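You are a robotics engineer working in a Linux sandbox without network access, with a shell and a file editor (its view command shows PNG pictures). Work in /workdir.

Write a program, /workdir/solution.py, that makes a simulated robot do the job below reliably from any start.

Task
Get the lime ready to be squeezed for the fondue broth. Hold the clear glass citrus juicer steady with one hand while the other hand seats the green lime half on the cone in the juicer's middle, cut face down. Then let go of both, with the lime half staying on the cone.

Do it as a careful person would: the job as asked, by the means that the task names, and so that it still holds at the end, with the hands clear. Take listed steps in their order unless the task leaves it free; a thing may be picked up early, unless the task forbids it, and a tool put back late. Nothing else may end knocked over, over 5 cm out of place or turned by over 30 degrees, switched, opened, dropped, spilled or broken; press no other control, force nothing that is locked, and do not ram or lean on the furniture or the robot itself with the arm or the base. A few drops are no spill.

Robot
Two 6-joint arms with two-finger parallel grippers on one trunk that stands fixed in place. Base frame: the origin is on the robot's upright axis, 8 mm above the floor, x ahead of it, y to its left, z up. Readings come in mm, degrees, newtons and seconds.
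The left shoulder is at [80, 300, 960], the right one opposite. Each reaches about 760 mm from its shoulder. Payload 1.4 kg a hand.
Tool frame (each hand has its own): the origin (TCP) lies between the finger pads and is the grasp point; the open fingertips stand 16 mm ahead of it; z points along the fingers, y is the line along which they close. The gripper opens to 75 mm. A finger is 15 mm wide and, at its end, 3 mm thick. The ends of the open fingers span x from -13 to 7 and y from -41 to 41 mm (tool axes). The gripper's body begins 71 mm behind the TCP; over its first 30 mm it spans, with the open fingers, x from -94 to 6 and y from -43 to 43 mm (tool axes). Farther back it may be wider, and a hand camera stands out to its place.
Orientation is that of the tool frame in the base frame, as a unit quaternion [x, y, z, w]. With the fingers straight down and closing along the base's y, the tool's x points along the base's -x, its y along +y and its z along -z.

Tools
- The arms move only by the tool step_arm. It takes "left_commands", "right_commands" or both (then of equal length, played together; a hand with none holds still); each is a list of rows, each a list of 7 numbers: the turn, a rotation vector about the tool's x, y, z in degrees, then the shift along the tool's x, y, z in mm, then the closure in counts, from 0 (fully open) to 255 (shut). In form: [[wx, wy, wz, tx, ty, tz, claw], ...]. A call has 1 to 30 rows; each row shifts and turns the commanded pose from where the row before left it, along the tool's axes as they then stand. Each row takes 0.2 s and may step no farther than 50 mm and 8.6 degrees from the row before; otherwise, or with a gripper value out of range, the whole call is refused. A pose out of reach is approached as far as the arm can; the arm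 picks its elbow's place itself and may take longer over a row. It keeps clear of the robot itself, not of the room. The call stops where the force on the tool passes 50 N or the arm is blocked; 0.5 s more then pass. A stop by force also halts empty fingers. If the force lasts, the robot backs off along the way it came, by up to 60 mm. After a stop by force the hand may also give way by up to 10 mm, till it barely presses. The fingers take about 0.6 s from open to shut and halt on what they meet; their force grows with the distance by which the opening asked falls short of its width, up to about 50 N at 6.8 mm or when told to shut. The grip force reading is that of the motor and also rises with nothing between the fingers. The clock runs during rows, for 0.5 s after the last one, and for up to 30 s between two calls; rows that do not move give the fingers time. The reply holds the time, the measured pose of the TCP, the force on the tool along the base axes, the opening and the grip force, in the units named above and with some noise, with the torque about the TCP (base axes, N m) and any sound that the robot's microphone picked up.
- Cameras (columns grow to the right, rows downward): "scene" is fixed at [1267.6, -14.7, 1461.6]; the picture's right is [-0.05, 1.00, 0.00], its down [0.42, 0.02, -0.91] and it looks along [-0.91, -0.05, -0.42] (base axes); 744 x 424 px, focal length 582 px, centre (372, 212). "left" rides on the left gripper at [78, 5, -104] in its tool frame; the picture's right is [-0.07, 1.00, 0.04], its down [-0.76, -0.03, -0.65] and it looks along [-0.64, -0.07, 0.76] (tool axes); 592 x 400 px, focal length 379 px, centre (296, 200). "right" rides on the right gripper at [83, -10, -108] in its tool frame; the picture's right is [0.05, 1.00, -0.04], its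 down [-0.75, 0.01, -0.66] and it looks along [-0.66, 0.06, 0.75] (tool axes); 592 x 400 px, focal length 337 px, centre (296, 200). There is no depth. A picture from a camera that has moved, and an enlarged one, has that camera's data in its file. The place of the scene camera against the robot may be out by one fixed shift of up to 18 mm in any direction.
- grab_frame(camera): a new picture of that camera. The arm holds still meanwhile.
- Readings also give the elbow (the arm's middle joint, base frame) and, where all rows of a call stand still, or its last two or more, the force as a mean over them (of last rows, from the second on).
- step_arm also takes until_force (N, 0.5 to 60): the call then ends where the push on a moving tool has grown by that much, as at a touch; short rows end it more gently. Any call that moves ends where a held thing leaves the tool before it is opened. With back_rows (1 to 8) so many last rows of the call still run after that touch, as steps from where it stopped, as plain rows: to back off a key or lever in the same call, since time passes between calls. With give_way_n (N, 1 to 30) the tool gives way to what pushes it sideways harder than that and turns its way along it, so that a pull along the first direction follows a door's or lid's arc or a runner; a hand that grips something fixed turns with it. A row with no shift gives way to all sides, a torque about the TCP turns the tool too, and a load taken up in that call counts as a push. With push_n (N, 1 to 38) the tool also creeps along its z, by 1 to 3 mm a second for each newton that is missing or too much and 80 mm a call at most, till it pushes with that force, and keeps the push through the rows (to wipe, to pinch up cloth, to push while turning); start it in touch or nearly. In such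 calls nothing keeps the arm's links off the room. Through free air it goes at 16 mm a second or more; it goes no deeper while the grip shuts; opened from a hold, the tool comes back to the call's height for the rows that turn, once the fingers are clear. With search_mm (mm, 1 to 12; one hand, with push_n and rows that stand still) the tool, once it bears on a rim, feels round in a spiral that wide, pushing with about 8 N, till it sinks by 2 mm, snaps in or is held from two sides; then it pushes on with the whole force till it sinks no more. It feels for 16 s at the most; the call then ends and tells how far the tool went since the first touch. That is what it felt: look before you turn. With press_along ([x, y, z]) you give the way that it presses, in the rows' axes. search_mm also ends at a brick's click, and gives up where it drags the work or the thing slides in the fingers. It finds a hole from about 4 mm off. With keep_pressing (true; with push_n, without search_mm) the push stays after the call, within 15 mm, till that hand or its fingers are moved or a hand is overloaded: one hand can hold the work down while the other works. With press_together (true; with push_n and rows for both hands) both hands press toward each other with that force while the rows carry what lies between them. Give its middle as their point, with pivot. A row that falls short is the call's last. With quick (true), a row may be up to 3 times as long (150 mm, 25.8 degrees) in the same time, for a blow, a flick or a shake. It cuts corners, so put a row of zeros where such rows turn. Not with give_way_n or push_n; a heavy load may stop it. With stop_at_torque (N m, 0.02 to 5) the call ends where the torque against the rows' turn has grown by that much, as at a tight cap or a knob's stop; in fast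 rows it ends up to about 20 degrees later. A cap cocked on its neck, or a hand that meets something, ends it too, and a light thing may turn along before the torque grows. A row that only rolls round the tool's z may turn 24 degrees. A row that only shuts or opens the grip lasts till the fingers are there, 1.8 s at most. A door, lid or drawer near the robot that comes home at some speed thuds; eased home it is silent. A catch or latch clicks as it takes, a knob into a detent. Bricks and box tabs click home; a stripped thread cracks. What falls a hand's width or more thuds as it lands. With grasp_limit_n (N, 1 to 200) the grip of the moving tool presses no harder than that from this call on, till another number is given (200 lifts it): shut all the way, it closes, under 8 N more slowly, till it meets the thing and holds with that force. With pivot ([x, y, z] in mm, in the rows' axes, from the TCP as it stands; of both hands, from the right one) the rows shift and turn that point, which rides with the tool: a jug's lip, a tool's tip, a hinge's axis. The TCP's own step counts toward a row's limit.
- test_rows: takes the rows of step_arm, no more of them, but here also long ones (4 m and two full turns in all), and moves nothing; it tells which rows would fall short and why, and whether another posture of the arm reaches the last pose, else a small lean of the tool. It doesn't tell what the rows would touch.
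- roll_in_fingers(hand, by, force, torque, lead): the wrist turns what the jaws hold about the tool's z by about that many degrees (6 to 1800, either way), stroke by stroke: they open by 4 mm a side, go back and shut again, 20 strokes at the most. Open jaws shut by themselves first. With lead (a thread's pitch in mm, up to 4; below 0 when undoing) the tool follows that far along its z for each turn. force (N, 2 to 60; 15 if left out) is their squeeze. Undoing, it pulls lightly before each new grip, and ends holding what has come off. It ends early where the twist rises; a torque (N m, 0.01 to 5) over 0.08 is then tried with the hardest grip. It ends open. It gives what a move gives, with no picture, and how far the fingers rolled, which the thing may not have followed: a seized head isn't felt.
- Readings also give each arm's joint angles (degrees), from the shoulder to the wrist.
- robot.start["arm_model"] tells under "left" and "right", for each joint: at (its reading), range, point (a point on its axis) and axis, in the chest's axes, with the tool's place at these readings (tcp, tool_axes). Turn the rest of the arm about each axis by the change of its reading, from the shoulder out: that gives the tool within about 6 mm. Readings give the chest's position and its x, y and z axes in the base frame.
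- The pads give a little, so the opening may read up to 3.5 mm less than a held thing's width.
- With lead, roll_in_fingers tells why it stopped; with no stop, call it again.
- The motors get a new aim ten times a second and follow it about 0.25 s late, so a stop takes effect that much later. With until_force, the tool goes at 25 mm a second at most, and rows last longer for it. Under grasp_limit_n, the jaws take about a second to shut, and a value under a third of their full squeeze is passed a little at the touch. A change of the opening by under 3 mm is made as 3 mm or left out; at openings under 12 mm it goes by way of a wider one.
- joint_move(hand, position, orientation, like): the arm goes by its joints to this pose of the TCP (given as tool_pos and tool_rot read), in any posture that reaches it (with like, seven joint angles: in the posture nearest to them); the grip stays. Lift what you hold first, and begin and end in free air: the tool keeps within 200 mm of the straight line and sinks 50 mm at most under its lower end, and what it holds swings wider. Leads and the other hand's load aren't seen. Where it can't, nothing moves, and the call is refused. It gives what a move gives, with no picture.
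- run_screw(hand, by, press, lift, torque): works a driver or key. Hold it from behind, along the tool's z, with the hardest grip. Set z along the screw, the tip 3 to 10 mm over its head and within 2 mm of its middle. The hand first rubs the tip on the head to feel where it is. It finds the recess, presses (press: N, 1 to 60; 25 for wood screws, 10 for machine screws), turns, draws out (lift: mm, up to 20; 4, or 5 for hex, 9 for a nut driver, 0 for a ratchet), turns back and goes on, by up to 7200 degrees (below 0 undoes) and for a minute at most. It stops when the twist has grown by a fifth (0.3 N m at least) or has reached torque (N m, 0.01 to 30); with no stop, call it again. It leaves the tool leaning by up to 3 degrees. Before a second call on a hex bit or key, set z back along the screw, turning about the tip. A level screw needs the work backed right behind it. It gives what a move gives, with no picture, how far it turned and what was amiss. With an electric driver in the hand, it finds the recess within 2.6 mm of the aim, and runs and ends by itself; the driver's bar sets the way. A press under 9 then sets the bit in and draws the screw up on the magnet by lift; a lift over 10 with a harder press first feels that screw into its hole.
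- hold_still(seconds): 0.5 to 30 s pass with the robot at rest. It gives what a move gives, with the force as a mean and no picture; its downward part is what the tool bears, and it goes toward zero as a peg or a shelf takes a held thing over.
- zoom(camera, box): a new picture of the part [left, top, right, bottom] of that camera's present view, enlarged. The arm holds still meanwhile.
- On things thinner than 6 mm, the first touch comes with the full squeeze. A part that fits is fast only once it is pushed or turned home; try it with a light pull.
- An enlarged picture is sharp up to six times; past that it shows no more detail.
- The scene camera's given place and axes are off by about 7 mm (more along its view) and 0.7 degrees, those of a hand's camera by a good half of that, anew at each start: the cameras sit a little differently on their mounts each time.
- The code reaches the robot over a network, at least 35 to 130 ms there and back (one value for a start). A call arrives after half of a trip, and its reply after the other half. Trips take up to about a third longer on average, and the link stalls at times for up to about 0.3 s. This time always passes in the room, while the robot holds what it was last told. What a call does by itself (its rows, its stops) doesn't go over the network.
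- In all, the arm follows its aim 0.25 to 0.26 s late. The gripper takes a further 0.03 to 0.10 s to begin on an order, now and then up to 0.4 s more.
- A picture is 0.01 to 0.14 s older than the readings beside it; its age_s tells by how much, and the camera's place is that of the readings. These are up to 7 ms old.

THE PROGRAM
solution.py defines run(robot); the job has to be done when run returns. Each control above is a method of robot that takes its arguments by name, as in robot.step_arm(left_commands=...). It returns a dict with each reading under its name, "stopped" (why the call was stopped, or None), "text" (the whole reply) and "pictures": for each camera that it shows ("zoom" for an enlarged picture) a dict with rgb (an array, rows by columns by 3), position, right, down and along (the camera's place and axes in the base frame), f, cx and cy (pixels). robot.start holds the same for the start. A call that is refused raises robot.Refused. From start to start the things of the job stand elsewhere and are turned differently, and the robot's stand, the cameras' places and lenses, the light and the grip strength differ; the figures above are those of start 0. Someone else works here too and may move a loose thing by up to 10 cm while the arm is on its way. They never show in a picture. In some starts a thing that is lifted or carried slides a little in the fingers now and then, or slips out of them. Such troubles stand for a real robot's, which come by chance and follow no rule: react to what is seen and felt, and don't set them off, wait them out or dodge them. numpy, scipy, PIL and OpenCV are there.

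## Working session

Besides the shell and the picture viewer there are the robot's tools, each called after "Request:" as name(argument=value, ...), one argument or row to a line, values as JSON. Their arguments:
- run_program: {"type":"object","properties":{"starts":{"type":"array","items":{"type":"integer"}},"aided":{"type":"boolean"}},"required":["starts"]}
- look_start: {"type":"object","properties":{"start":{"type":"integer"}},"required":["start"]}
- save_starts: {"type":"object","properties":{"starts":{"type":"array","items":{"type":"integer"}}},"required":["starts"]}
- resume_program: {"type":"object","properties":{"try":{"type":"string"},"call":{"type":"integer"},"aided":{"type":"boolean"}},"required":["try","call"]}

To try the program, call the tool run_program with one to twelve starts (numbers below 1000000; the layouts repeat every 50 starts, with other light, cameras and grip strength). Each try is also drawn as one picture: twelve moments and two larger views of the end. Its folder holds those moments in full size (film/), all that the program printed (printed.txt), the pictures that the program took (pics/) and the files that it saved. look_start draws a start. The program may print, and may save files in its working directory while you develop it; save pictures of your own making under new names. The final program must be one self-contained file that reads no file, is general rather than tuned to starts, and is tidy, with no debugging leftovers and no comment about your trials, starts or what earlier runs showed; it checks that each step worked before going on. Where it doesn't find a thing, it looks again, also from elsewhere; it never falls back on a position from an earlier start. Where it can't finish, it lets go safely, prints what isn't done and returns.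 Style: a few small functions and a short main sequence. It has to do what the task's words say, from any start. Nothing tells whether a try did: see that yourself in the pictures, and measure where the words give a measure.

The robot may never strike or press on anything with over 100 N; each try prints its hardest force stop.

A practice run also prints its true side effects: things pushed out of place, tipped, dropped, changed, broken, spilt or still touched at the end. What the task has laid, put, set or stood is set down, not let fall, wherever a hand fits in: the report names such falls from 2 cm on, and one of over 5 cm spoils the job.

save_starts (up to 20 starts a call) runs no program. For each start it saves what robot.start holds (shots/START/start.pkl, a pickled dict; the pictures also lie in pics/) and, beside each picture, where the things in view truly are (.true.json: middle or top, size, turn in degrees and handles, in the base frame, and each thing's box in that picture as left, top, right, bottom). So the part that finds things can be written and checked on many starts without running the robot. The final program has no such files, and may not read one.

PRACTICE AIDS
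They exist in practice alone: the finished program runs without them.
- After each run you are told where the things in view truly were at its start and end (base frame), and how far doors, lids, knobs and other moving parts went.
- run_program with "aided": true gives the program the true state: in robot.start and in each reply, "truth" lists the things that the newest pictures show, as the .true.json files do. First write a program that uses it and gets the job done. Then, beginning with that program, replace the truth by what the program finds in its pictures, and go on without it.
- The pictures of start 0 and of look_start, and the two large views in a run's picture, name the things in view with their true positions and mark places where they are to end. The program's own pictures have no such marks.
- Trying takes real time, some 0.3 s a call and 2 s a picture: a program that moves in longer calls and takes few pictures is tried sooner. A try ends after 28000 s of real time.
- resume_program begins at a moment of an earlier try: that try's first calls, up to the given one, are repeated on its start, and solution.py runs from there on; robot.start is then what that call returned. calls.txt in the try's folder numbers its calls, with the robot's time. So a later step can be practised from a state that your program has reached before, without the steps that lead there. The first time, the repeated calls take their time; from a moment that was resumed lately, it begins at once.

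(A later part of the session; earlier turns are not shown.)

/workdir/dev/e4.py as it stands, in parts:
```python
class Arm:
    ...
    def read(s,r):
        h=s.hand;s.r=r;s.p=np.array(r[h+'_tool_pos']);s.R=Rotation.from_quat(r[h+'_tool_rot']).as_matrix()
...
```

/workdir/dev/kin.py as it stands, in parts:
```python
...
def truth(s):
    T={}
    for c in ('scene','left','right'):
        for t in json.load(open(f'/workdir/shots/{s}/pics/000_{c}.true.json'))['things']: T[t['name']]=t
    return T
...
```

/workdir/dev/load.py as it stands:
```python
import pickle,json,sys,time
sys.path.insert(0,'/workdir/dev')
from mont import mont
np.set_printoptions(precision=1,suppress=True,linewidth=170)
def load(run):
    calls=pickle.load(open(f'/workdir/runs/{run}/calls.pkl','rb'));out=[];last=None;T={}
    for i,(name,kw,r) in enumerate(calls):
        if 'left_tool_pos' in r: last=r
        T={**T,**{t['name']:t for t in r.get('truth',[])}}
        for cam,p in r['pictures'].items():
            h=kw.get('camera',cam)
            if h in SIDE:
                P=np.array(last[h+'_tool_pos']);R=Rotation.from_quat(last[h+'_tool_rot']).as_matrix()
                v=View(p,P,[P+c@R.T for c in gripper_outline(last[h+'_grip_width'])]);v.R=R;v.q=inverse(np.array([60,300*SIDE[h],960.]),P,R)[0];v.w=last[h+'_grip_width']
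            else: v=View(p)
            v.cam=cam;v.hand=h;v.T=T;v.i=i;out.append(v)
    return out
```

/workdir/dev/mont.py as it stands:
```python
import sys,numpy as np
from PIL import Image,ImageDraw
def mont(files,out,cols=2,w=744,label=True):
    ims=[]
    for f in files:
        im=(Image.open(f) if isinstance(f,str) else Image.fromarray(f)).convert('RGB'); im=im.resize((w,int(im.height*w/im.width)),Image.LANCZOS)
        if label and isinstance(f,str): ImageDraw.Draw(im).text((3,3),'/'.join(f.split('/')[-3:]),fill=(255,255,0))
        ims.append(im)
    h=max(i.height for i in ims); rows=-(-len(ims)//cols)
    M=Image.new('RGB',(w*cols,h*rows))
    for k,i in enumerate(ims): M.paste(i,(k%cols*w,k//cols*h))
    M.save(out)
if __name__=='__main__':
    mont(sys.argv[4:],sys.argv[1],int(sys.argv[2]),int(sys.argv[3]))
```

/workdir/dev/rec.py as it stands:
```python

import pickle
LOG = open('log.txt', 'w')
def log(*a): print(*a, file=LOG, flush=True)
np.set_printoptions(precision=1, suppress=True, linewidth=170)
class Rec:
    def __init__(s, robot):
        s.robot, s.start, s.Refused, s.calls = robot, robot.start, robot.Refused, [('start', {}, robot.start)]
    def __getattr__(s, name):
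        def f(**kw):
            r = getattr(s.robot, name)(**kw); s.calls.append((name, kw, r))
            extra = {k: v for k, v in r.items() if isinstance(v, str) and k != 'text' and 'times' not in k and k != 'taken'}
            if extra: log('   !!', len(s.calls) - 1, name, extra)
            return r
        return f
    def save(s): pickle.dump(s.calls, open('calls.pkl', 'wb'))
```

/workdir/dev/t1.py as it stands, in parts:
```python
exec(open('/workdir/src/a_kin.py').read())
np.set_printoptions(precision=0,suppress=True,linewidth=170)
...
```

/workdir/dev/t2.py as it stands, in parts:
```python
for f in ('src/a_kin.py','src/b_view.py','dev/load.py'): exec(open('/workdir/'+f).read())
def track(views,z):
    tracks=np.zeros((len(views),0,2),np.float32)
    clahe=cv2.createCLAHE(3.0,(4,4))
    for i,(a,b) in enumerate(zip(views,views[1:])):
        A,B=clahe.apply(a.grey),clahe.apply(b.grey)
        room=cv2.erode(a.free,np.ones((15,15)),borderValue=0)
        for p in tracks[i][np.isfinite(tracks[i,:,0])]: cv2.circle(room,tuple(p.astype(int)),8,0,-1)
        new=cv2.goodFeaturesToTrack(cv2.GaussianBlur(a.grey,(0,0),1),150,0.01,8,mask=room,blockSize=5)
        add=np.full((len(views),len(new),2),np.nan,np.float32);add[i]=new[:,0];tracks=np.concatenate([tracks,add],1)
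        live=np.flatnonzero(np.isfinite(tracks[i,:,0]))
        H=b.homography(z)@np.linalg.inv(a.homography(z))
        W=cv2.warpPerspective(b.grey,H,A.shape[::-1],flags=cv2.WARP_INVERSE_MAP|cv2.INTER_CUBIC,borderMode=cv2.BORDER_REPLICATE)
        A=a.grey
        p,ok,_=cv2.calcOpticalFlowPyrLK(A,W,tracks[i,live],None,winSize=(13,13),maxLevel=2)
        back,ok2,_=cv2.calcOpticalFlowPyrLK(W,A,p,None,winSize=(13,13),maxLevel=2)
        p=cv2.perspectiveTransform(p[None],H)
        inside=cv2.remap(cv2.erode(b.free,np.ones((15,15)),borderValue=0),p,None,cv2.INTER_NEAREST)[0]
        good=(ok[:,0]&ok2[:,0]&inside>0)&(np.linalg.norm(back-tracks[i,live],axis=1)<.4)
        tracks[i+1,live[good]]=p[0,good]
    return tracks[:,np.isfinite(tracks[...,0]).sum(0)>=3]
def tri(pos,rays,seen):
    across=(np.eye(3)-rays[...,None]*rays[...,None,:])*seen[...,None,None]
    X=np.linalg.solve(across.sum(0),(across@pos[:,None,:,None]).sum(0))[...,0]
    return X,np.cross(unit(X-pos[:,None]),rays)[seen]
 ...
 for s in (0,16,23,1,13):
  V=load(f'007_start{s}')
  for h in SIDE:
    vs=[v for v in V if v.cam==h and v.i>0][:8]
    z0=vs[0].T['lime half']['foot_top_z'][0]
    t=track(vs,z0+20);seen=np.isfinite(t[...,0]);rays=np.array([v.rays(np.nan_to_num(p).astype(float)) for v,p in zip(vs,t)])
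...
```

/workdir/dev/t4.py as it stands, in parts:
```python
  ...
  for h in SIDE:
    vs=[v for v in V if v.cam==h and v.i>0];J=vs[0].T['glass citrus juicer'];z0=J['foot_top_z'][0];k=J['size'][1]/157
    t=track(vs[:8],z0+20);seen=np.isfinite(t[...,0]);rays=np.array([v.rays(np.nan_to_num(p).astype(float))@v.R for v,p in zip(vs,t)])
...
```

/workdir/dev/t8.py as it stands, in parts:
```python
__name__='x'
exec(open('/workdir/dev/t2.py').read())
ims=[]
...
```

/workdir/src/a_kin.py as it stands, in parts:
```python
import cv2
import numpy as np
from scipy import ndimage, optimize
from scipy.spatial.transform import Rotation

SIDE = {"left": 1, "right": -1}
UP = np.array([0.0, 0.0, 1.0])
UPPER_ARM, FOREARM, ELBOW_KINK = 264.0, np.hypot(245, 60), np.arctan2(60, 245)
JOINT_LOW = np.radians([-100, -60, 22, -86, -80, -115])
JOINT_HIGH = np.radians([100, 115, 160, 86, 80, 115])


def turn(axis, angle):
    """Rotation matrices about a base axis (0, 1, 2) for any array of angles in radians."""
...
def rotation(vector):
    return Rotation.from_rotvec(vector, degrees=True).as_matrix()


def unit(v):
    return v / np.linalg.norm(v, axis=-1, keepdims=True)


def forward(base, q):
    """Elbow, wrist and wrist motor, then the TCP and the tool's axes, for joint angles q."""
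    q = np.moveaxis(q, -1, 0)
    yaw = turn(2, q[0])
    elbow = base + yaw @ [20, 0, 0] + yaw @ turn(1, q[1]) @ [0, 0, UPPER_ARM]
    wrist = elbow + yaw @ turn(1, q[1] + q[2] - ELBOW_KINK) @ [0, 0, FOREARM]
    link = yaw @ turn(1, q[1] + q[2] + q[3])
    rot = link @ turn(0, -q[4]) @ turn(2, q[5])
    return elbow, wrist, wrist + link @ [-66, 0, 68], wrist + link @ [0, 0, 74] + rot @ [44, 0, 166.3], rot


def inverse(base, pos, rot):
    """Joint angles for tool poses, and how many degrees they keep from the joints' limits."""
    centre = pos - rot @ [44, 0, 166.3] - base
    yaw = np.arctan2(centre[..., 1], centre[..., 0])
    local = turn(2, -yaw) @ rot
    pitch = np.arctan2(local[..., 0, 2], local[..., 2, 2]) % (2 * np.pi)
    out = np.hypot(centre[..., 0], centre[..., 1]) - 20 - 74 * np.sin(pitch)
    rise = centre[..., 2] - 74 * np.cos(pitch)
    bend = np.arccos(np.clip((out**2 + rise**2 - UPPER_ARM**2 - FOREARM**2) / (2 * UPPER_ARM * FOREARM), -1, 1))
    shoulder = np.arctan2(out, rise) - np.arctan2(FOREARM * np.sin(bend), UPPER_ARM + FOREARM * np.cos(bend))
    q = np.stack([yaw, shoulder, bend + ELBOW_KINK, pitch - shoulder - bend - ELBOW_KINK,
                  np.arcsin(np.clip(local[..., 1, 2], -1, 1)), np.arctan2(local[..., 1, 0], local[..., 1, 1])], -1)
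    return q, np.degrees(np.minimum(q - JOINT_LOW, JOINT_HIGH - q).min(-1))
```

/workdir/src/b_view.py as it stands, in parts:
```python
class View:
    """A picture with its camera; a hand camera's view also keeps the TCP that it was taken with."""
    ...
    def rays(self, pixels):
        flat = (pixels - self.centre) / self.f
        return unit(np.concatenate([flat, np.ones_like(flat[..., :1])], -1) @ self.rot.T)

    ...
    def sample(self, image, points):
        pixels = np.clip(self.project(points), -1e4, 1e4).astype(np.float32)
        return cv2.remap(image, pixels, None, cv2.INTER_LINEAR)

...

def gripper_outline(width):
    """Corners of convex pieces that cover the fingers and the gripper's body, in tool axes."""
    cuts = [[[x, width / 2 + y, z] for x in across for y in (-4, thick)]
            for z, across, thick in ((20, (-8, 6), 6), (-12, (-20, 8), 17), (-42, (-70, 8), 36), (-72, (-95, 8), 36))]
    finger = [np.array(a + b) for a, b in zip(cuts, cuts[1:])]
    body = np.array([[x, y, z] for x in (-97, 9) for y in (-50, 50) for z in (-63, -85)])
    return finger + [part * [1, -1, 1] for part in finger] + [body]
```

View /workdir/dev/v.png

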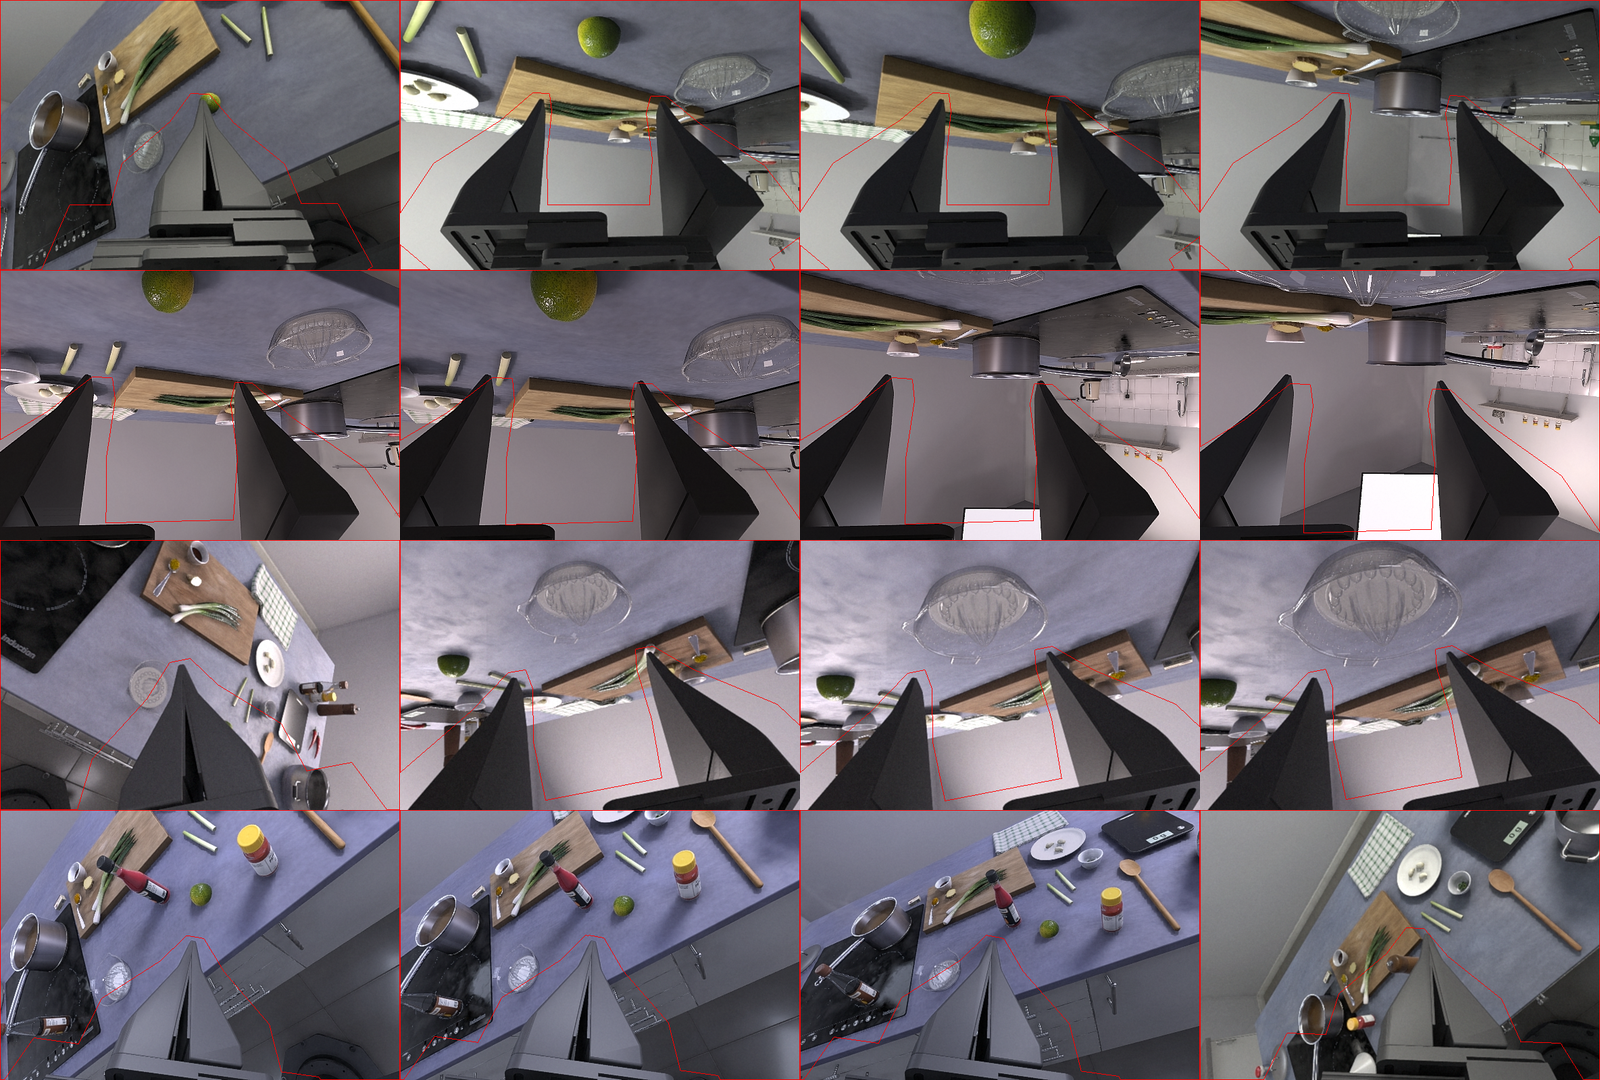

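```bash
cd /workdir && python3 - <<'E'
s=open('src/b_view.py').read()
i=s.index('def gripper_outline')
s=s[:i]+'''def gripper_outline(width):
    """Corners of the two fingers and of the gripper's body, in tool axes, with some margin."""
    finger = np.array([[x, width / 2 + y, z] for z, back, thick in ((21, -8, 7), (-60, -95, 36), (-75, -95, 36))
                       for x in (back, 5) for y in (-4, thick)])
    body = np.array([[x, y, z] for x in (-97, 9) for y in (-52, 52) for z in (-64, -85)])
    return finger, finger * [1, -1, 1], body
'''
open('src/b_view.py','w').write(s)
E
cat > dev/t9.py <<'E'
__name__='x'
exec(open('/workdir/dev/t2.py').read().replace('150,0.01,8','500,0.002,5').replace(',8,0,-1',',5,0,-1').replace('maxLevel=2','maxLevel=3').replace('(15,15)','(9,9)'))
HOME=np.radians([0,5,87.5,87.5,0,0]);ims=[];out={}
for s in (0,1,10,13,24,33,8,16):
  V=load(f'007_start{s}');T=V[-1].T;z0=T['glass citrus juicer']['foot_top_z'][0];S=.48
  im=np.full((int(750*S),int(1000*S),3),255,np.uint8);P=lambda x,y:(int((500-y)*S),int((950-x)*S))
  for n,t in T.items():
    if 'foot_top_z' in t:
        a=np.radians(t['yaw']);R=turn(2,a)[:2,:2];c=t['centre'];h=t['foot_top_z'][1]-z0
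        cv2.polylines(im,[np.array([P(*(c[:2]+R@(np.array(k)*t['size'][:2])/2)) for k in((1,1),(1,-1),(-1,-1),(-1,1))])],True,(0,0,0))
        if h>45: cv2.putText(im,'%d'%h,P(c[0]+35,c[1]+25),0,.35,(0,0,0))
  for h in SIDE:
    vs=[v for v in V if v.cam==h and v.i>0][:8];t=track(vs,z0+50);seen=np.isfinite(t[...,0]);rays=np.array([v.rays(np.nan_to_num(p).astype(float))@v.R for v,p in zip(vs,t)])
    base=np.array([60,300*SIDE[h],960.]);q=np.array([v.q for v in vs]);cam=(vs[0].pos-vs[0].tcp)@vs[0].R
    def pose(x):
        off=np.radians(x[:6]);*_,P,R=forward(base+forward(base,HOME)[3]-forward(base,HOME+off)[3],q+off);return P+R@cam,R@rotation(x[6:9]+x[9:].reshape(-1,3))
    def geo(x):
        c,R=pose(x);return tri(c,rays@R.transpose(0,2,1),seen)
    sd=np.r_[.3,.3,.3,3,1.2,1.2,[.3]*3,[.12]*24]
    t0=time.time();o=optimize.least_squares(lambda x:np.r_[np.arcsinh(geo(x*sd)[1].ravel()*360/.3)*.5,x],np.zeros(33),max_nfev=25);x=o.x*sd
    X,r=geo(x);E=np.zeros(seen.shape);E[seen]=np.linalg.norm(r,axis=1)*360;ok=E.max(0)<.7
    print(s,h,len(X),ok.sum(),x[:6],round(time.time()-t0,1))
    for v,c,R in zip(vs,*pose(x)): v.pos=c;v.rot=R@v.R.T@v.rot
    out[s,h]=[v.__dict__ for v in vs]
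    for p,n in zip(X[ok],seen.sum(0)[ok]):
        z=p[2]-z0
        if z>-15: cv2.circle(im,P(*p[:2]),1 if n<4 else 2,(255,0,0) if z>150 else (255,150,0) if z>80 else (0,180,0) if z>45 else (170,170,255),-1)
  ims.append(im)
mont(ims,'dev/v.png',4,480);pickle.dump(out,open('dev/cal.pkl','wb'))
E
python3 dev/t9.py
```

```text
0 left 532 399 [0.  0.1 0.1 3.2 0.3 1.5] 0.7
0 right 549 374 [-0.   0.3  0.1 -1.2 -1.2  0.1] 0.5
1 left 774 559 [ 0.   0.3  0.1  3.2 -0.2 -1.5] 1.0
1 right 324 145 [-0.   0.1  0.1  2.6 -0.   0.9] 0.6
10 left 495 390 [-0.  -0.2 -0.1  1.5 -0.9  1.2] 0.5
10 right 431 269 [-0.1  0.   0.  -0.  -0.  -5.7] 0.4
13 left 792 576 [ 0.1  0.2  0.1 -0.4 -0.1 -4.6] 1.8
13 right 624 433 [-0.   0.1  0.  -1.  -3.2 -0.7] 0.8
24 left 627 399 [ 0.1  0.1  0.  -0.3  0.5  2. ] 0.7
24 right 941 656 [-0.1  0.2  0.1 -1.3 -1.2  3.3] 1.7
33 left 603 466 [ 0.   0.3  0.1 -0.7 -0.8 -2.3] 0.9
33 right 850 615 [-0.1 -0.1 -0.   3.3 -0.4 -1.9] 1.3
8 left 984 792 [ 0.1  0.4  0.1 -0.6 -0.9 -1. ] 2.2
8 right 666 437 [-0.2 -0.2 -0.1 -1.4  0.4 -2. ] 1.7
16 left 841 659 [ 0.   0.1  0.1 -0.4 -0.8 -2. ] 1.6
16 right 448 321 [-0.1  0.1  0.1  3.1 -0.7 -1.1] 0.6
```

View /workdir/dev/v.png

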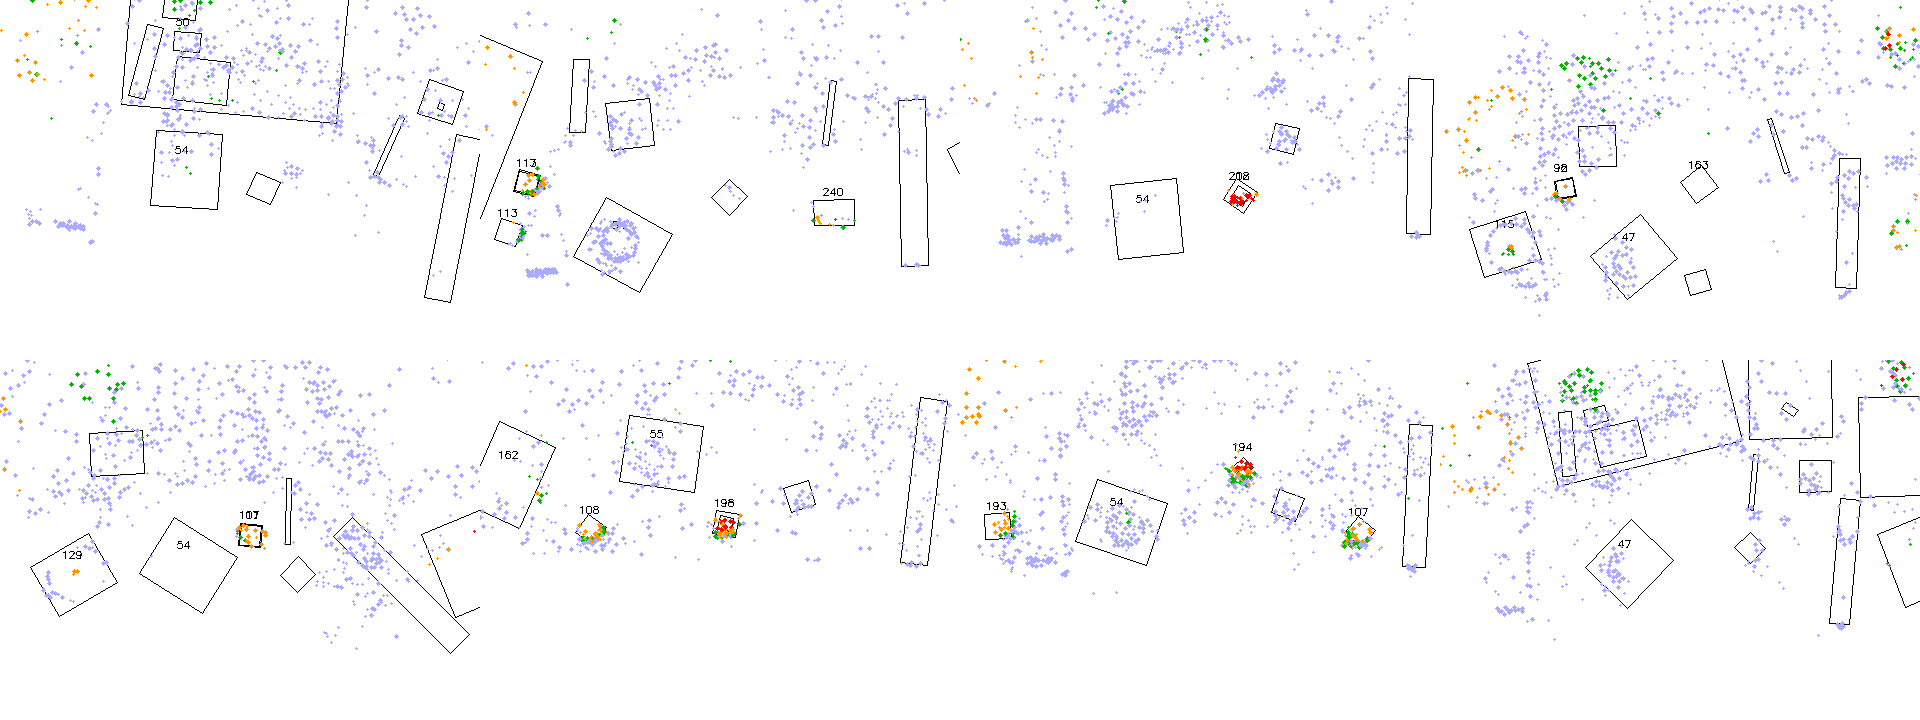

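```bash
cd /workdir
cat > dev/t10.py <<'E'
for f in ('src/a_kin.py','src/b_view.py','dev/load.py'): exec(open('/workdir/'+f).read())
from kin import truth
M=[]
for s in range(35):
    d=pickle.load(open(f'shots/{s}/start.pkl','rb'));T=truth(s);z0=T['lime half']['foot_top_z'][0];vs={}
    for h in SIDE:
        P=np.array(d[h+'_tool_pos']);R=Rotation.from_quat(d[h+'_tool_rot']).as_matrix();v=View(d['pictures'][h],P,[P+c@R.T for c in gripper_outline(0)])
        v.pos=(v.pos-P)@R;v.rot=R.T@v.rot;v.free=cv2.erode(v.free,np.ones((9,9)),borderValue=0);vs[h]=v
    L=np.array(T['lime half']['centre']);C=np.array(T['juicer cone']['top']);x0=min(L[0],C[0])
    zone=np.array([[x,y,z0+h] for x in np.linspace(max(400,x0-150),max(L[0],C[0])+60,5) for y in np.linspace(-330,330,12) for h in(80,170)])
    M.append((vs,np.vstack([L,C,zone])))
cam=np.array([[*v.pos,v.f,np.degrees(np.arctan2(-v.rot[0,2],v.rot[2,2])-np.arctan(200/v.f))] for vs,_ in M for v in vs.values()]);print(np.percentile(cam,[0,10,50,90,100],axis=0))
def poses(p,side,n=6):
    A=[[-k,p[0],p[1],p[2],k-p[3],p[4]] for k in np.linspace(p[10],p[11],n)];B=[[-k,p[5],p[6],p[7],k-p[8],p[9]] for k in np.linspace(p[11],p[10],n)]
    return np.radians(A+B)*[side,1,1,1,side,side]
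def cover(p):
    out=[];F={h:forward(np.array([60,300*SIDE[h],960.]),poses(p,SIDE[h])) for h in SIDE}
    for vs,X in M:
        c=0
        for h,v in vs.items():
            *_,P,R=F[h];seen=v.sample(v.free,(X-P[:,None])@R)>0;c=c+(seen[2:]&seen[1:-1]&seen[:-2]).sum(0)
        out.append(c)
    out=np.array(out)
    return out,P,R
def show(p):
    o,P,R=cover(p);print(p,'L',(o[:,0]>0).mean().round(2),o[:,0].mean().round(1),'J',(o[:,1]>0).mean().round(2),o[:,1].mean().round(1),'zone',(o[:,2::2]>0).mean().round(2),(o[:,3::2]>0).mean().round(2),'tcp',P[[0,5,6,11]].round().tolist())
for p in ([-12,70,76,3,105,-12,70,76,30,105,0,70],[-12,70,84,10,112,-25,75,84,35,112,0,70],[-5,55,84,5,112,-25,80,84,30,112,0,60],[0,50,84,0,112,-25,80,84,25,112,0,60],[10,35,84,25,112,-25,80,84,0,112,0,60],[10,35,84,30,112,-30,80,84,5,112,0,60],[0,45,84,30,112,-30,80,84,5,112,0,60],[-15,60,84,30,112,-35,85,84,0,112,0,60]): show(p)
E
python3 dev/t10.py
```

```text
[[  76.3  -14.3 -110.2  323.3    2.4]
 [  79.6  -11.1 -109.6  328.3    4.1]
 [  83.7    0.3 -106.9  363.4    8.8]
 [  87.6   11.1 -104.4  397.6   14. ]
 [  90.1   14.  -103.8  409.9   16.3]]
[-12, 70, 76, 3, 105, -12, 70, 76, 30, 105, 0, 70] L 1.0 8.2 J 1.0 8.3 zone 1.0 1.0 tcp [[383.0, -334.0, 1239.0], [295.0, -151.0, 1338.0], [285.0, -90.0, 1286.0], [381.0, -254.0, 1241.0]]
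[-12, 70, 84, 10, 112, -25, 75, 84, 35, 112, 0, 70] L 1.0 10.7 J 1.0 9.7 zone 0.96 0.89 tcp [[365.0, -311.0, 1216.0], [293.0, -141.0, 1313.0], [251.0, -153.0, 1285.0], [297.0, -238.0, 1252.0]]
[-5, 55, 84, 5, 112, -25, 80, 84, 30, 112, 0, 60] L 1.0 8.4 J 0.97 7.7 zone 0.99 0.98 tcp [[393.0, -326.0, 1269.0], [326.0, -159.0, 1344.0], [271.0, -171.0, 1251.0], [304.0, -252.0, 1220.0]]
[0, 50, 84, 0, 112, -25, 80, 84, 25, 112, 0, 60] L 1.0 7.6 J 0.97 7.0 zone 0.99 0.97 tcp [[413.0, -341.0, 1272.0], [336.0, -150.0, 1355.0], [276.0, -183.0, 1259.0], [306.0, -267.0, 1217.0]]
[10, 35, 84, 25, 112, -25, 80, 84, 0, 112, 0, 60] L 1.0 12.1 J 1.0 12.5 zone 0.98 0.98 tcp [[455.0, -267.0, 1296.0], [348.0, -59.0, 1331.0], [286.0, -238.0, 1308.0], [305.0, -341.0, 1218.0]]
[10, 35, 84, 30, 112, -30, 80, 84, 5, 112, 0, 60] L 1.0 12.3 J 1.0 12.6 zone 0.99 0.99 tcp [[452.0, -252.0, 1298.0], [343.0, -47.0, 1324.0], [271.0, -253.0, 1309.0], [284.0, -326.0, 1235.0]]
[0, 45, 84, 30, 112, -30, 80, 84, 5, 112, 0, 60] L 1.0 12.1 J 1.0 13.0 zone 1.0 0.98 tcp [[406.0, -252.0, 1302.0], [320.0, -87.0, 1328.0], [271.0, -253.0, 1309.0], [284.0, -326.0, 1235.0]]
[-15, 60, 84, 30, 112, -35, 85, 84, 0, 112, 0, 60] L 1.0 11.8 J 1.0 12.8 zone 1.0 0.98 tcp [[338.0, -252.0, 1293.0], [286.0, -146.0, 1319.0], [261.0, -281.0, 1307.0], [262.0, -341.0, 1225.0]]
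```

```bash
cd /workdir && python3 - <<'E'
import pickle,numpy as np
c=pickle.load(open('runs/007_start0/calls.pkl','rb'))
for n,kw,r in c[12:16]: print(n,list(r.keys()))
print(c[13][2]['text'][:600])
print({tuple(np.round(pickle.load(open(f'shots/{s}/start.pkl','rb'))['chest position'])) for s in range(35)})
print([ (j['range']) for j in c[0][2]['arm_model']['left']['joints']] if 'joints' in c[0][2]['arm_model']['left'] else c[0][2]['arm_model']['left'].keys())
print([(kw[list(kw)[0]][-1][-1],r['left_grip_width'],r['right_grip_width']) for n,kw,r in c if n=='step_arm'][:6])
E
grep -h '!!' runs/008_*/log.txt | cut -c1-200 | head -8; cat dev/e2.py | head -70
```

```text
step_arm ['stopped', 'text', 't', 'left_tool_pos', 'left_tool_rot', 'left_ft_force', 'left_ft_torque', 'left_grip_width', 'left_grip_force', 'left_joint angles', 'left_elbow', 'right_tool_pos', 'right_tool_rot', 'right_ft_force', 'right_ft_torque', 'right_grip_width', 'right_grip_force', 'right_joint angles', 'right_elbow', "left joints allow a turn about the tool's z of", 'chest position', 'chest axes', 'truth', 'pictures']
grab_frame ['stopped', 'text', 'taken', 'truth', 'pictures']
step_arm ['stopped', 'text', 't', 'left_tool_pos', 'left_tool_rot', 'left_ft_force', 'left_ft_torque', 'left_grip_width', 'left_grip_force', 'left_joint angles', 'left_elbow', 'right_tool_pos', 'right_tool_rot', 'right_ft_force', 'right_ft_torque', 'right_grip_width', 'right_grip_force', 'right_joint angles', 'right_elbow', "left joints allow a turn about the tool's z of", 'chest position', 'chest axes', 'truth', 'pictures']
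grab_frame ['stopped', 'text', 'taken', 'truth', 'pictures']
taken
{(np.float64(-0.0), np.float64(-0.0), np.float64(960.0))}
dict_keys(['at', 'range', 'point', 'axis', 'slides', 'tcp', 'tool_axes'])
[(0, 75.0, 75.0), (255, 0.0, 75.0), (255, 0.0, 75.0), (255, 0.0, 75.0), (0, 0.0, 75.0), (255, 0.0, 0.0)]
def state(r):
    T=tr(r)
    if 'glass citrus juicer' in T:
        j=T['glass citrus juicer'];log('      J',j['centre'],j['yaw'],j['tilt'],j['foot_top_z'])
def run(robot):
    SC.append(robot.start['pictures']['scene'])
    T=tr(robot.start);C=np.array(T['juicer cone']['top']);z0=T['lime half']['foot_top_z'][0];C[2]=z0
    a=Arm(robot,'right');b=Arm(robot,'left')
    up=np.array([0,0,1.])
    for h in (a,b):
        h.go([310,h.cp[1],1020]);h.go([330,h.cp[1],1150],orient(0,40))
    P=np.array([640,-230,z0]);R=orient(azim('right',P),68)
    a.go(P+110*up,R)
    for h in (70,60,50,40,30):
        a.go(P+h*up,step=10)
        if a.p[2]-a.cp[2]>16: break
    robot.grab_frame(camera='right');zoom(robot,P+[-80,0,60],220)
    a.go(P+150*up);a.go([330,-300,1150],orient(0,40))
    T=tr(robot.grab_frame(camera='scene'));C=np.array(T['juicer cone']['top']);C[2]=z0
    az=azim('left',C)+7
    n=np.array([-np.sin(np.radians(az)),np.cos(np.radians(az)),0])
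    G=C+64*n
    R=orient(az,52)
    b.go(G+110*up,R,claw=110);robot.grab_frame(camera='left')
    T=tr(robot.grab_frame(camera='scene'));C=np.array(T['juicer cone']['top']);C[2]=z0;G=C+64*n
    b.go(G+80*up);b.go(G+50*up,step=8);b.go(G+33*up,step=8);robot.grab_frame(camera='left');state(zoom(robot,G+40*up,200))
    b.go(claw=255,grasp_limit_n=6);b.go();robot.grab_frame(camera='left');state(zoom(robot,G+40*up,200))
    b.go(claw=255,grasp_limit_n=15);b.go();state(b.r)
    b.go(claw=255,grasp_limit_n=6);b.go();state(b.r)
    b.go(b.cp+[-50,45,0],step=6);robot.grab_frame(camera='left');state(zoom(robot,G+40*up,200))
    b.go(claw=130);b.go(b.cp+80*up);state(b.r)
```

```bash
cd /workdir && python3 - <<'E'
import pickle,numpy as np
d=pickle.load(open('shots/0/start.pkl','rb'))
print(d['arm_model']['left']['range'],d['arm_model']['right']['range'])
E
mkdir -p old && cp src/* old/ && sed -i "s#'src/a_kin.py','src/b_view.py'#'old/a_kin.py','old/b_view.py'#" dev/t*.py
python3 - <<'E'
s=open('/workdir/src/a_kin.py').read()
s=s.replace('''import cv2
import numpy as np
from scipy import ndimage, optimize
''','''"""Seats a lime half on a glass juicer's cone while the other hand holds the juicer by its rim.

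Lengths are in mm. A thing's place is (x, y, z, size): the middle of its underside and its size against the nominal one.
"""
import cv2
import numpy as np
from scipy import optimize, spatial
''')
s=s.replace('''JOINT_LOW = np.radians([-100, -60, 22, -86, -80, -115])
JOINT_HIGH = np.radians([100, 115, 160, 86, 80, 115])
''','''JOINT_LOW = np.radians([-100, -60, 20, -87, -85, -117])
JOINT_HIGH = np.radians([100, 115, 160, 87, 85, 117])
FINGERS_DOWN = np.radians([0, 5, 87.5, 87.5, 0, 0])
RANDOM = np.random.default_rng(0)


class Unfinished(Exception):
    """A step that cannot be done."""


# Geometry
''')
s=s.replace('''    """Joint angles for tool poses, and how many degrees they keep from the joints' limits."""''','''    """Joint angles for tool poses; a pose too far off gives a straight elbow, which is past its limit."""''')
s=s.replace('''    q = np.stack([yaw, shoulder, bend + ELBOW_KINK, pitch - shoulder - bend - ELBOW_KINK,
                  np.arcsin''','''    return np.stack([yaw, shoulder, bend + ELBOW_KINK, pitch - shoulder - bend - ELBOW_KINK,
                     np.arcsin''')
s=s.replace('''    return q, np.degrees(np.minimum(q - JOINT_LOW, JOINT_HIGH - q).min(-1))
''','''

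def reachable(q):
    return np.minimum(q - JOINT_LOW, JOINT_HIGH - q).min(-1) > np.radians(1)
''')
s=s.replace('''def forward(''','''def circle(count):
    return turn(2, np.arange(count) * 2 * np.pi / count)[:, :, 0]


def grid(*axes):
    return np.stack(np.meshgrid(*axes), -1).reshape(-1, len(axes))


def forward(''')
open('/workdir/src/a_kin.py','w').write(s)
E
cat > src/b_view.py <<'E'


# Seeing


class View:
    """A picture and its camera. 'free' marks the pixels that the gripper doesn't hide."""

    def __init__(self, picture):
        self.rgb, self.f = picture["rgb"], picture["f"]
        self.centre = np.array([picture["cx"], picture["cy"]]) - 0.5
        self.pos = np.array(picture["position"], float)
        self.rot = Rotation.from_matrix(np.column_stack([picture[k] for k in ("right", "down", "along")])).as_matrix()
        self.grey = cv2.cvtColor(self.rgb, cv2.COLOR_RGB2GRAY)
        self.free = np.ones(self.grey.shape, np.uint8)

    def project(self, points):
        local = (points - self.pos) @ self.rot
        pixels = self.centre + self.f * local[..., :2] / np.maximum(local[..., 2:], 1)
        return np.clip(pixels, -1e4, 1e4).astype(np.float32)

    def rays(self, pixels):
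        flat = (pixels - self.centre) / self.f
        return unit(np.concatenate([flat, np.ones_like(flat[..., :1])], -1) @ self.rot.T)

    def homography(self, z):
        """Takes (x, y) on the level plane at height z to pixels."""
        lens = np.array([[self.f, 0, self.centre[0]], [0, self.f, self.centre[1]], [0, 0, 1]])
        return lens @ self.rot.T @ np.column_stack([[1, 0, 0], [0, 1, 0], z * UP - self.pos])


def sample(image, pixels):
    return cv2.remap(image, pixels, None, cv2.INTER_LINEAR)


def blurred(image, sigma):
    return cv2.GaussianBlur(image.astype(np.float32), (0, 0), sigma)


class Juicer:
    """Clear glass, known by the thin edges that run along its rim and its floor."""
    name, sure = "juicer", 0.2
    rim_radius, rim_height, cone_height, seat_height = 67.5, 34.5, 54, 30

    @staticmethod
    def outline(eye, places):
        rings = np.array([circle(48) * Juicer.rim_radius + Juicer.rim_height * UP, circle(48) * 56.5 + 6.5 * UP])
        return places[:, None, None, :3] + places[:, None, None, 3:] * rings

    @staticmethod
    def evidence(view, pixels, normals, sigma):
        down, right = np.gradient(blurred(np.log(view.grey + 20.0), 0.8))
        energy = right**2 + down**2
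        weight = view.free / (blurred(energy, 1) + 4 * np.median(energy) + 1e-9)
        edges = blurred(np.dstack([(right**2 - down**2) * weight, 2 * right * down * weight]), sigma)
        return (sample(edges, pixels) @ [1, -1j] * normals**2).real


class Lime:
    """A dome, known by the fall of green-yellow colour across its outline."""
    name, sure = "lime half", 0.4
    radii = np.array([26.3, 26.3, 34])

    @staticmethod
    def outermost(directions):
        return Lime.radii * unit(np.maximum(directions, [-np.inf, -np.inf, 1e-9]) * Lime.radii)

    @staticmethod
    def outline(eye, places):
        sight = unit(places[:, None, :3] - eye)
        across = unit(np.cross(sight, UP))
        outward = circle(40)[:, :1] * across + circle(40)[:, 1:2] * np.cross(sight, across)
        return (places[:, None, :3] + places[:, None, 3:] * Lime.outermost(outward))[:, None]

    @staticmethod
    def evidence(view, pixels, normals, sigma):
        red, green, blue = cv2.split(blurred(view.rgb, 0.7) + 2)
        colour = np.clip((1 - blue / green) / 0.6, 0, 1) * np.clip((1.5 - red / green) / 0.3, 0, 1)
        down, right = np.gradient(colour) * view.free
        edges = blurred(np.dstack([right, down]), sigma) * -np.sqrt(2 * np.pi * (sigma**2 + 1))
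        return (sample(edges, pixels) @ [1, -1j] * normals).real


def agreement(thing, views, places, blur):
    """How well the thing's outline at each place fits the views, seen with a blur in mm."""
    total = shown = 0
    for view in views:
        pixels = view.project(thing.outline(view.pos, places))
        normals = ((np.roll(pixels, 1, 2) - np.roll(pixels, -1, 2)) @ [1j, -1]).reshape(len(places), -1)
        pixels = pixels.reshape(len(places), -1, 2)
        sigma = np.clip(blur * view.f / np.linalg.norm(places[:, :3].mean(0) - view.pos), 0.8, 15)
        free = sample(view.free, pixels)
        total = total + (free * thing.evidence(view, pixels, normals / (abs(normals) + 1e-9), sigma)).mean(1)
        shown = shown + free.mean(1)
    return total / np.maximum(shown, 0.4 + 0.3 * len(views))


def locate(thing, views, guess, reach, count=3000):
    """The thing's place within reach of the guess, or None where the views don't show it there."""
    places = guess + RANDOM.uniform(-1, 1, (count, 4)) * reach
    for blur in (3, 2.2, 1.5, 1, 0.7, 0.7):
        scores = agreement(thing, views, places, blur)
        best = places[np.argsort(-scores)[:15]]
        places = np.repeat(best, 40, 0) + RANDOM.normal(size=(600, 4)) * [0.7, 0.7, 0.7, 0.005] * blur
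        places = np.clip(places, guess - reach, guess + reach)
    return best[:5].mean(0) if scores.max() > thing.sure else None


def follow_corners(views):
    """Pixels (view, corner, 2) of corners followed from view to view; NaN where one isn't seen."""
    tracks = np.zeros((len(views), 0, 2), np.float32)
    flow = dict(nextPts=None, winSize=(13, 13), maxLevel=3)
    for i, (old, new) in enumerate(zip(views, views[1:])):
        unused = old.free.copy()
        for pixel in tracks[i, np.isfinite(tracks[i, :, 0])]:
            cv2.circle(unused, pixel.astype(int), 5, 0, -1)
        corners = cv2.goodFeaturesToTrack(blurred(old.grey, 1), 500, 0.002, 5, mask=unused, blockSize=5)[:, 0]
        tracks = np.pad(tracks, ((0, 0), (len(corners), 0), (0, 0)), constant_values=np.nan)
        tracks[i, :len(corners)] = corners
        live = np.flatnonzero(np.isfinite(tracks[i, :, 0]))
        warp = new.homography(960) @ np.linalg.inv(old.homography(960))
        aligned = cv2.warpPerspective(new.grey, warp, old.grey.shape[::-1], borderMode=cv2.BORDER_REPLICATE,
                                      flags=cv2.WARP_INVERSE_MAP | cv2.INTER_CUBIC)
        there, found, _ = cv2.calcOpticalFlowPyrLK(old.grey, aligned, tracks[i, live], **flow)
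        back, returned, _ = cv2.calcOpticalFlowPyrLK(aligned, old.grey, there, **flow)
        there = cv2.perspectiveTransform(there[:, None], warp)
        good = (found & returned & sample(new.free, there))[:, 0] > 0
        good &= np.linalg.norm(back - tracks[i, live], axis=1) < 0.4
        tracks[i + 1, live[good]] = there[good, 0]
    return tracks[:, np.isfinite(tracks[..., 0]).sum(0) >= 3]


def triangulate(eyes, rays, seen):
    """The points where the rays (view, corner, 3) meet, and the angle by which each ray misses its point."""
    across = (np.eye(3) - rays[..., None] * rays[..., None, :]) * seen[..., None, None]
    points = np.linalg.solve(across.sum(0), (across @ eyes[:, None, :, None]).sum(0))[..., 0]
    return points, np.cross(unit(points - eyes[:, None]), rays) * seen[..., None]
E
cat > src/c_arm.py <<'E'


# The arms


class Arm:
    """Joint angles are the motors' readings; poses are the true ones, once the joints' offsets are calibrated."""

    def __init__(self, robot, hand):
        self.robot, self.hand = robot, hand
        self.base = np.array([60.0, 300 * SIDE[hand], 960])
        self.offsets, self.opening, self.loaded = np.zeros(6), 75, False
        self.read(robot.start)
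        self.aim = self.q
        pos, rot = self.pose()
        self.camera = View(robot.start["pictures"][hand])
        self.camera.pos, self.camera.rot = (self.camera.pos - pos) @ rot, rot.T @ self.camera.rot

    def read(self, reply):
        rot = Rotation.from_quat(reply[self.hand + "_tool_rot"]).as_matrix()
        self.q = inverse(self.base, np.array(reply[self.hand + "_tool_pos"]), rot)
        self.width = reply[self.hand + "_grip_width"]

    def origin(self):
        """The base as the offsets shift it: the TCP reads true with the fingers straight down."""
        return self.base + forward(self.base, FINGERS_DOWN)[3] - forward(self.base, FINGERS_DOWN + self.offsets)[3]

    def pose(self, q=None):
        return forward(self.origin(), (self.q if q is None else q) + self.offsets)[3:]

    def joints(self, pos, rot):
        return inverse(self.origin(), pos, rot) - self.offsets

    def heading(self, point):
        return np.arctan2(point[1] - self.base[1], point[0] - self.base[0])

    def shifted(self, q, shift):
        """Joints for the TCP shifted from its pose at q, with the tool leaning out as far as the wrist needs."""
        pos, rot = self.pose(q)
        leans = rotation(np.arange(0, 70, 0.5)[:, None] * -turn(2, self.heading(pos))[:, 1])
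        options = self.joints(pos + shift, leans @ rot)
        return options[reachable(options).argmax()]

    def spheres(self, q, opening=None):
        """Centres and radii of spheres that fill out the hand, its camera, its load and the forearm."""
        elbow, wrist, motor, pos, rot = forward(self.origin(), q + self.offsets)
        half = (max(self.opening, self.width) if opening is None else opening) / 2
        side = np.array([[-2, half + 2, 11, 5], [-7, half + 6, -8, 11], [-10, half + 11, -26, 15],
                         [-8, half + 17, -50, 17], [-36, half + 15, -48, 19], [-70, half + 15, -62, 19],
                         [-20, 22, -82, 27], [-68, 22, -84, 28]])
        hand = np.vstack([side, side * [1, -1, 1, 1], [-44, 0, -125, 33], [-44, 0, -170, 35], [35, 0, -118, 14],
                          [*(self.camera.pos - 14 * self.camera.rot[:, 2]), 15], [0, 0, 0, 16 * self.loaded]])
        links = np.stack([motor, *np.linspace(wrist, elbow, 5)], -2)
        centres = np.concatenate([pos[..., None, :] + hand[:, :3] @ np.swapaxes(rot, -1, -2), links], -2)
        return centres, np.r_[hand[:, 3], 42, 42, 36, 36, 36, 45]

    def unhidden(self, opening):
        """The pixels of the hand's camera that the gripper leaves free."""
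        finger = np.array([[x, opening / 2 + y, z] for z, back, thick in ((21, -8, 7), (-60, -95, 36), (-75, -95, 36))
                           for x in (back, 5) for y in (-3, thick)])
        free = np.ones_like(self.camera.free)
        for part in (finger, finger * [1, -1, 1], grid((-97, 9), (-52, 52), (-64, -85))):
            cv2.fillConvexPoly(free, cv2.convexHull(self.camera.project(part).astype(np.int32)), 0)
        return cv2.erode(free, np.ones((7, 7)), borderValue=0)

    def look(self):
        view = View(self.robot.grab_frame(camera=self.hand)["pictures"][self.hand])
        pos, rot = self.pose()
        view.pos, view.rot, view.free = pos + rot @ self.camera.pos, rot @ self.camera.rot, self.unhidden(self.width)
        return view

    def move(self, *stations, step=30, **options):
        """Goes through the joint stations, about step mm a row. Returns whether it got through without a stop."""
        path = [self.aim]
        for goal in np.clip(stations, JOINT_LOW, JOINT_HIGH):
            pos, rot = self.pose(np.linspace(path[-1], goal, 21))
            way = max(np.linalg.norm(np.diff(pos, axis=0), axis=1).max(),
                      200 * np.linalg.norm(np.diff(rot, axis=0), axis=(1, 2)).max())
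            path.extend(np.linspace(path[-1], goal, int(20 * way / step) + 2)[1:])
        pos, rot = forward(self.base, np.array(path))[3:]
        back = Rotation.from_matrix(rot[:-1]).inv()
        rows = np.column_stack([(back * Rotation.from_matrix(rot[1:])).as_rotvec(degrees=True),
                                back.apply(np.diff(pos, axis=0)), [round(255 - 3.4 * self.opening)] * len(back)])
        for first in range(0, len(rows), 30):
            reply = self.robot.step_arm(**{self.hand + "_commands": rows[first:first + 30].tolist()}, **options)
            self.read(reply)
            if reply["stopped"] or "out of reach" in reply["text"]:
                self.aim = self.q
                return False
        self.aim = path[-1]
        return True

    def settle(self, goal):
        """Goes slowly to the goal and makes up for what the soft joints stay short of it."""
        self.move(goal, step=6)
        for _ in range(4):
            if np.linalg.norm(self.pose()[0] - self.pose(goal)[0]) > 1.5:
                self.move(goal + np.clip(self.aim - goal + 0.8 * (goal - self.q), -0.04, 0.04), step=6)

    def grip(self, opening, force=20):
        self.opening = min(opening, 75)
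        self.move(*[self.aim] * 7, grasp_limit_n=force)
E
cat > src/d_survey.py <<'E'


# Surveying the counter


def survey_stations(arm):
    """Two arcs high over the counter's front, with the camera rolled so that it looks down."""
    out = [[-yaw, -12, 68, 76, yaw - 3, 105] for yaw in range(0, 61, 12)]
    home = [[-yaw, -3, 47, 84, yaw - 30, 105] for yaw in range(60, -1, -12)]
    side = SIDE[arm.hand]
    return np.radians(out + home) * [side, 1, 1, 1, side, side]


def raise_arm(arm):
    """Draws the hand in from the counter's edge and takes it up above everything that stands there."""
    pos = arm.pose()[0]
    near = arm.base + 240 * unit((pos - arm.base) * [1, 1, 0])
    steps = [arm.shifted(arm.q, [*(near - pos)[:2], z - pos[2]]) for z in (pos[2] + 30, 1090, 1240)]
    arm.move(steps[0])
    arm.opening = 0
    if not arm.move(*steps[1:], survey_stations(arm)[0]):
        raise Unfinished(f"the {arm.hand} arm was stopped on its way up")


def survey(arm):
    """Looks the counter over and calibrates the arm by it. Returns the views and the points that they show."""
    views, joints = [], []
    for station in survey_stations(arm):
        arm.move(station, station)
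        views.append(arm.look())
        joints.append(arm.q)
    pixels = follow_corners(views)
    seen, rays = np.isfinite(pixels[..., 0]), arm.camera.rays(np.nan_to_num(pixels))
    spread = np.r_[0.3, 0.3, 0.3, 3, 1.5, 2.5, [0.3] * 3, [0.12] * 3 * len(views)]

    def cameras(errors):
        """Errors in degrees: of the six joints, of the camera's mount, and the play in each view."""
        arm.offsets = np.radians(errors[:6])
        pos, rot = arm.pose(np.array(joints))
        return pos + rot @ arm.camera.pos, rot @ rotation(errors[6:9] + errors[9:].reshape(-1, 3))

    def misfit(x, corners):
        eyes, rot = cameras(x * spread)
        misses = triangulate(eyes, rays[:, corners] @ rot.transpose(0, 2, 1), seen[:, corners])[1]
        return np.r_[0.5 * np.arcsinh(1200 * misses[seen[:, corners]].ravel()), x]

    longest = np.argsort(-seen.sum(0))[:800]
    errors = spread * optimize.least_squares(misfit, 0 * spread, args=(longest,), max_nfev=25).x
    eyes, rot = cameras(errors)
    for view, eye, tool in zip(views, eyes, rot):
        view.pos, view.rot = eye, tool @ arm.camera.rot
    arm.camera.rot = rotation(errors[6:9]) @ arm.camera.rot
    points, misses = triangulate(eyes, rays @ rot.transpose(0, 2, 1), seen)
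    return views, points[np.linalg.norm(misses, axis=2).max(0) < 0.002]
E
cat > dev/e5.py <<'E'
def run(robot):
    robot=Rec(robot)
    try:
        arms=[Arm(robot,h) for h in SIDE]
        for a in arms: raise_arm(a)
        for a in arms: survey(a)
    finally: robot.save()
E
cat src/[a-d]_*.py dev/rec.py dev/e5.py > solution.py; python3 -c "import solution"
```

```text
[[-148.0, 173.0], [-88.0, 118.0], [0.0, 0.0], [2.0, 175.0], [-88.0, 88.0], [2.0, 178.0], [-118.0, 118.0]] [[-148.0, 173.0], [-88.0, 118.0], [0.0, 0.0], [2.0, 175.0], [-88.0, 88.0], [2.0, 178.0], [-118.0, 118.0]]
```

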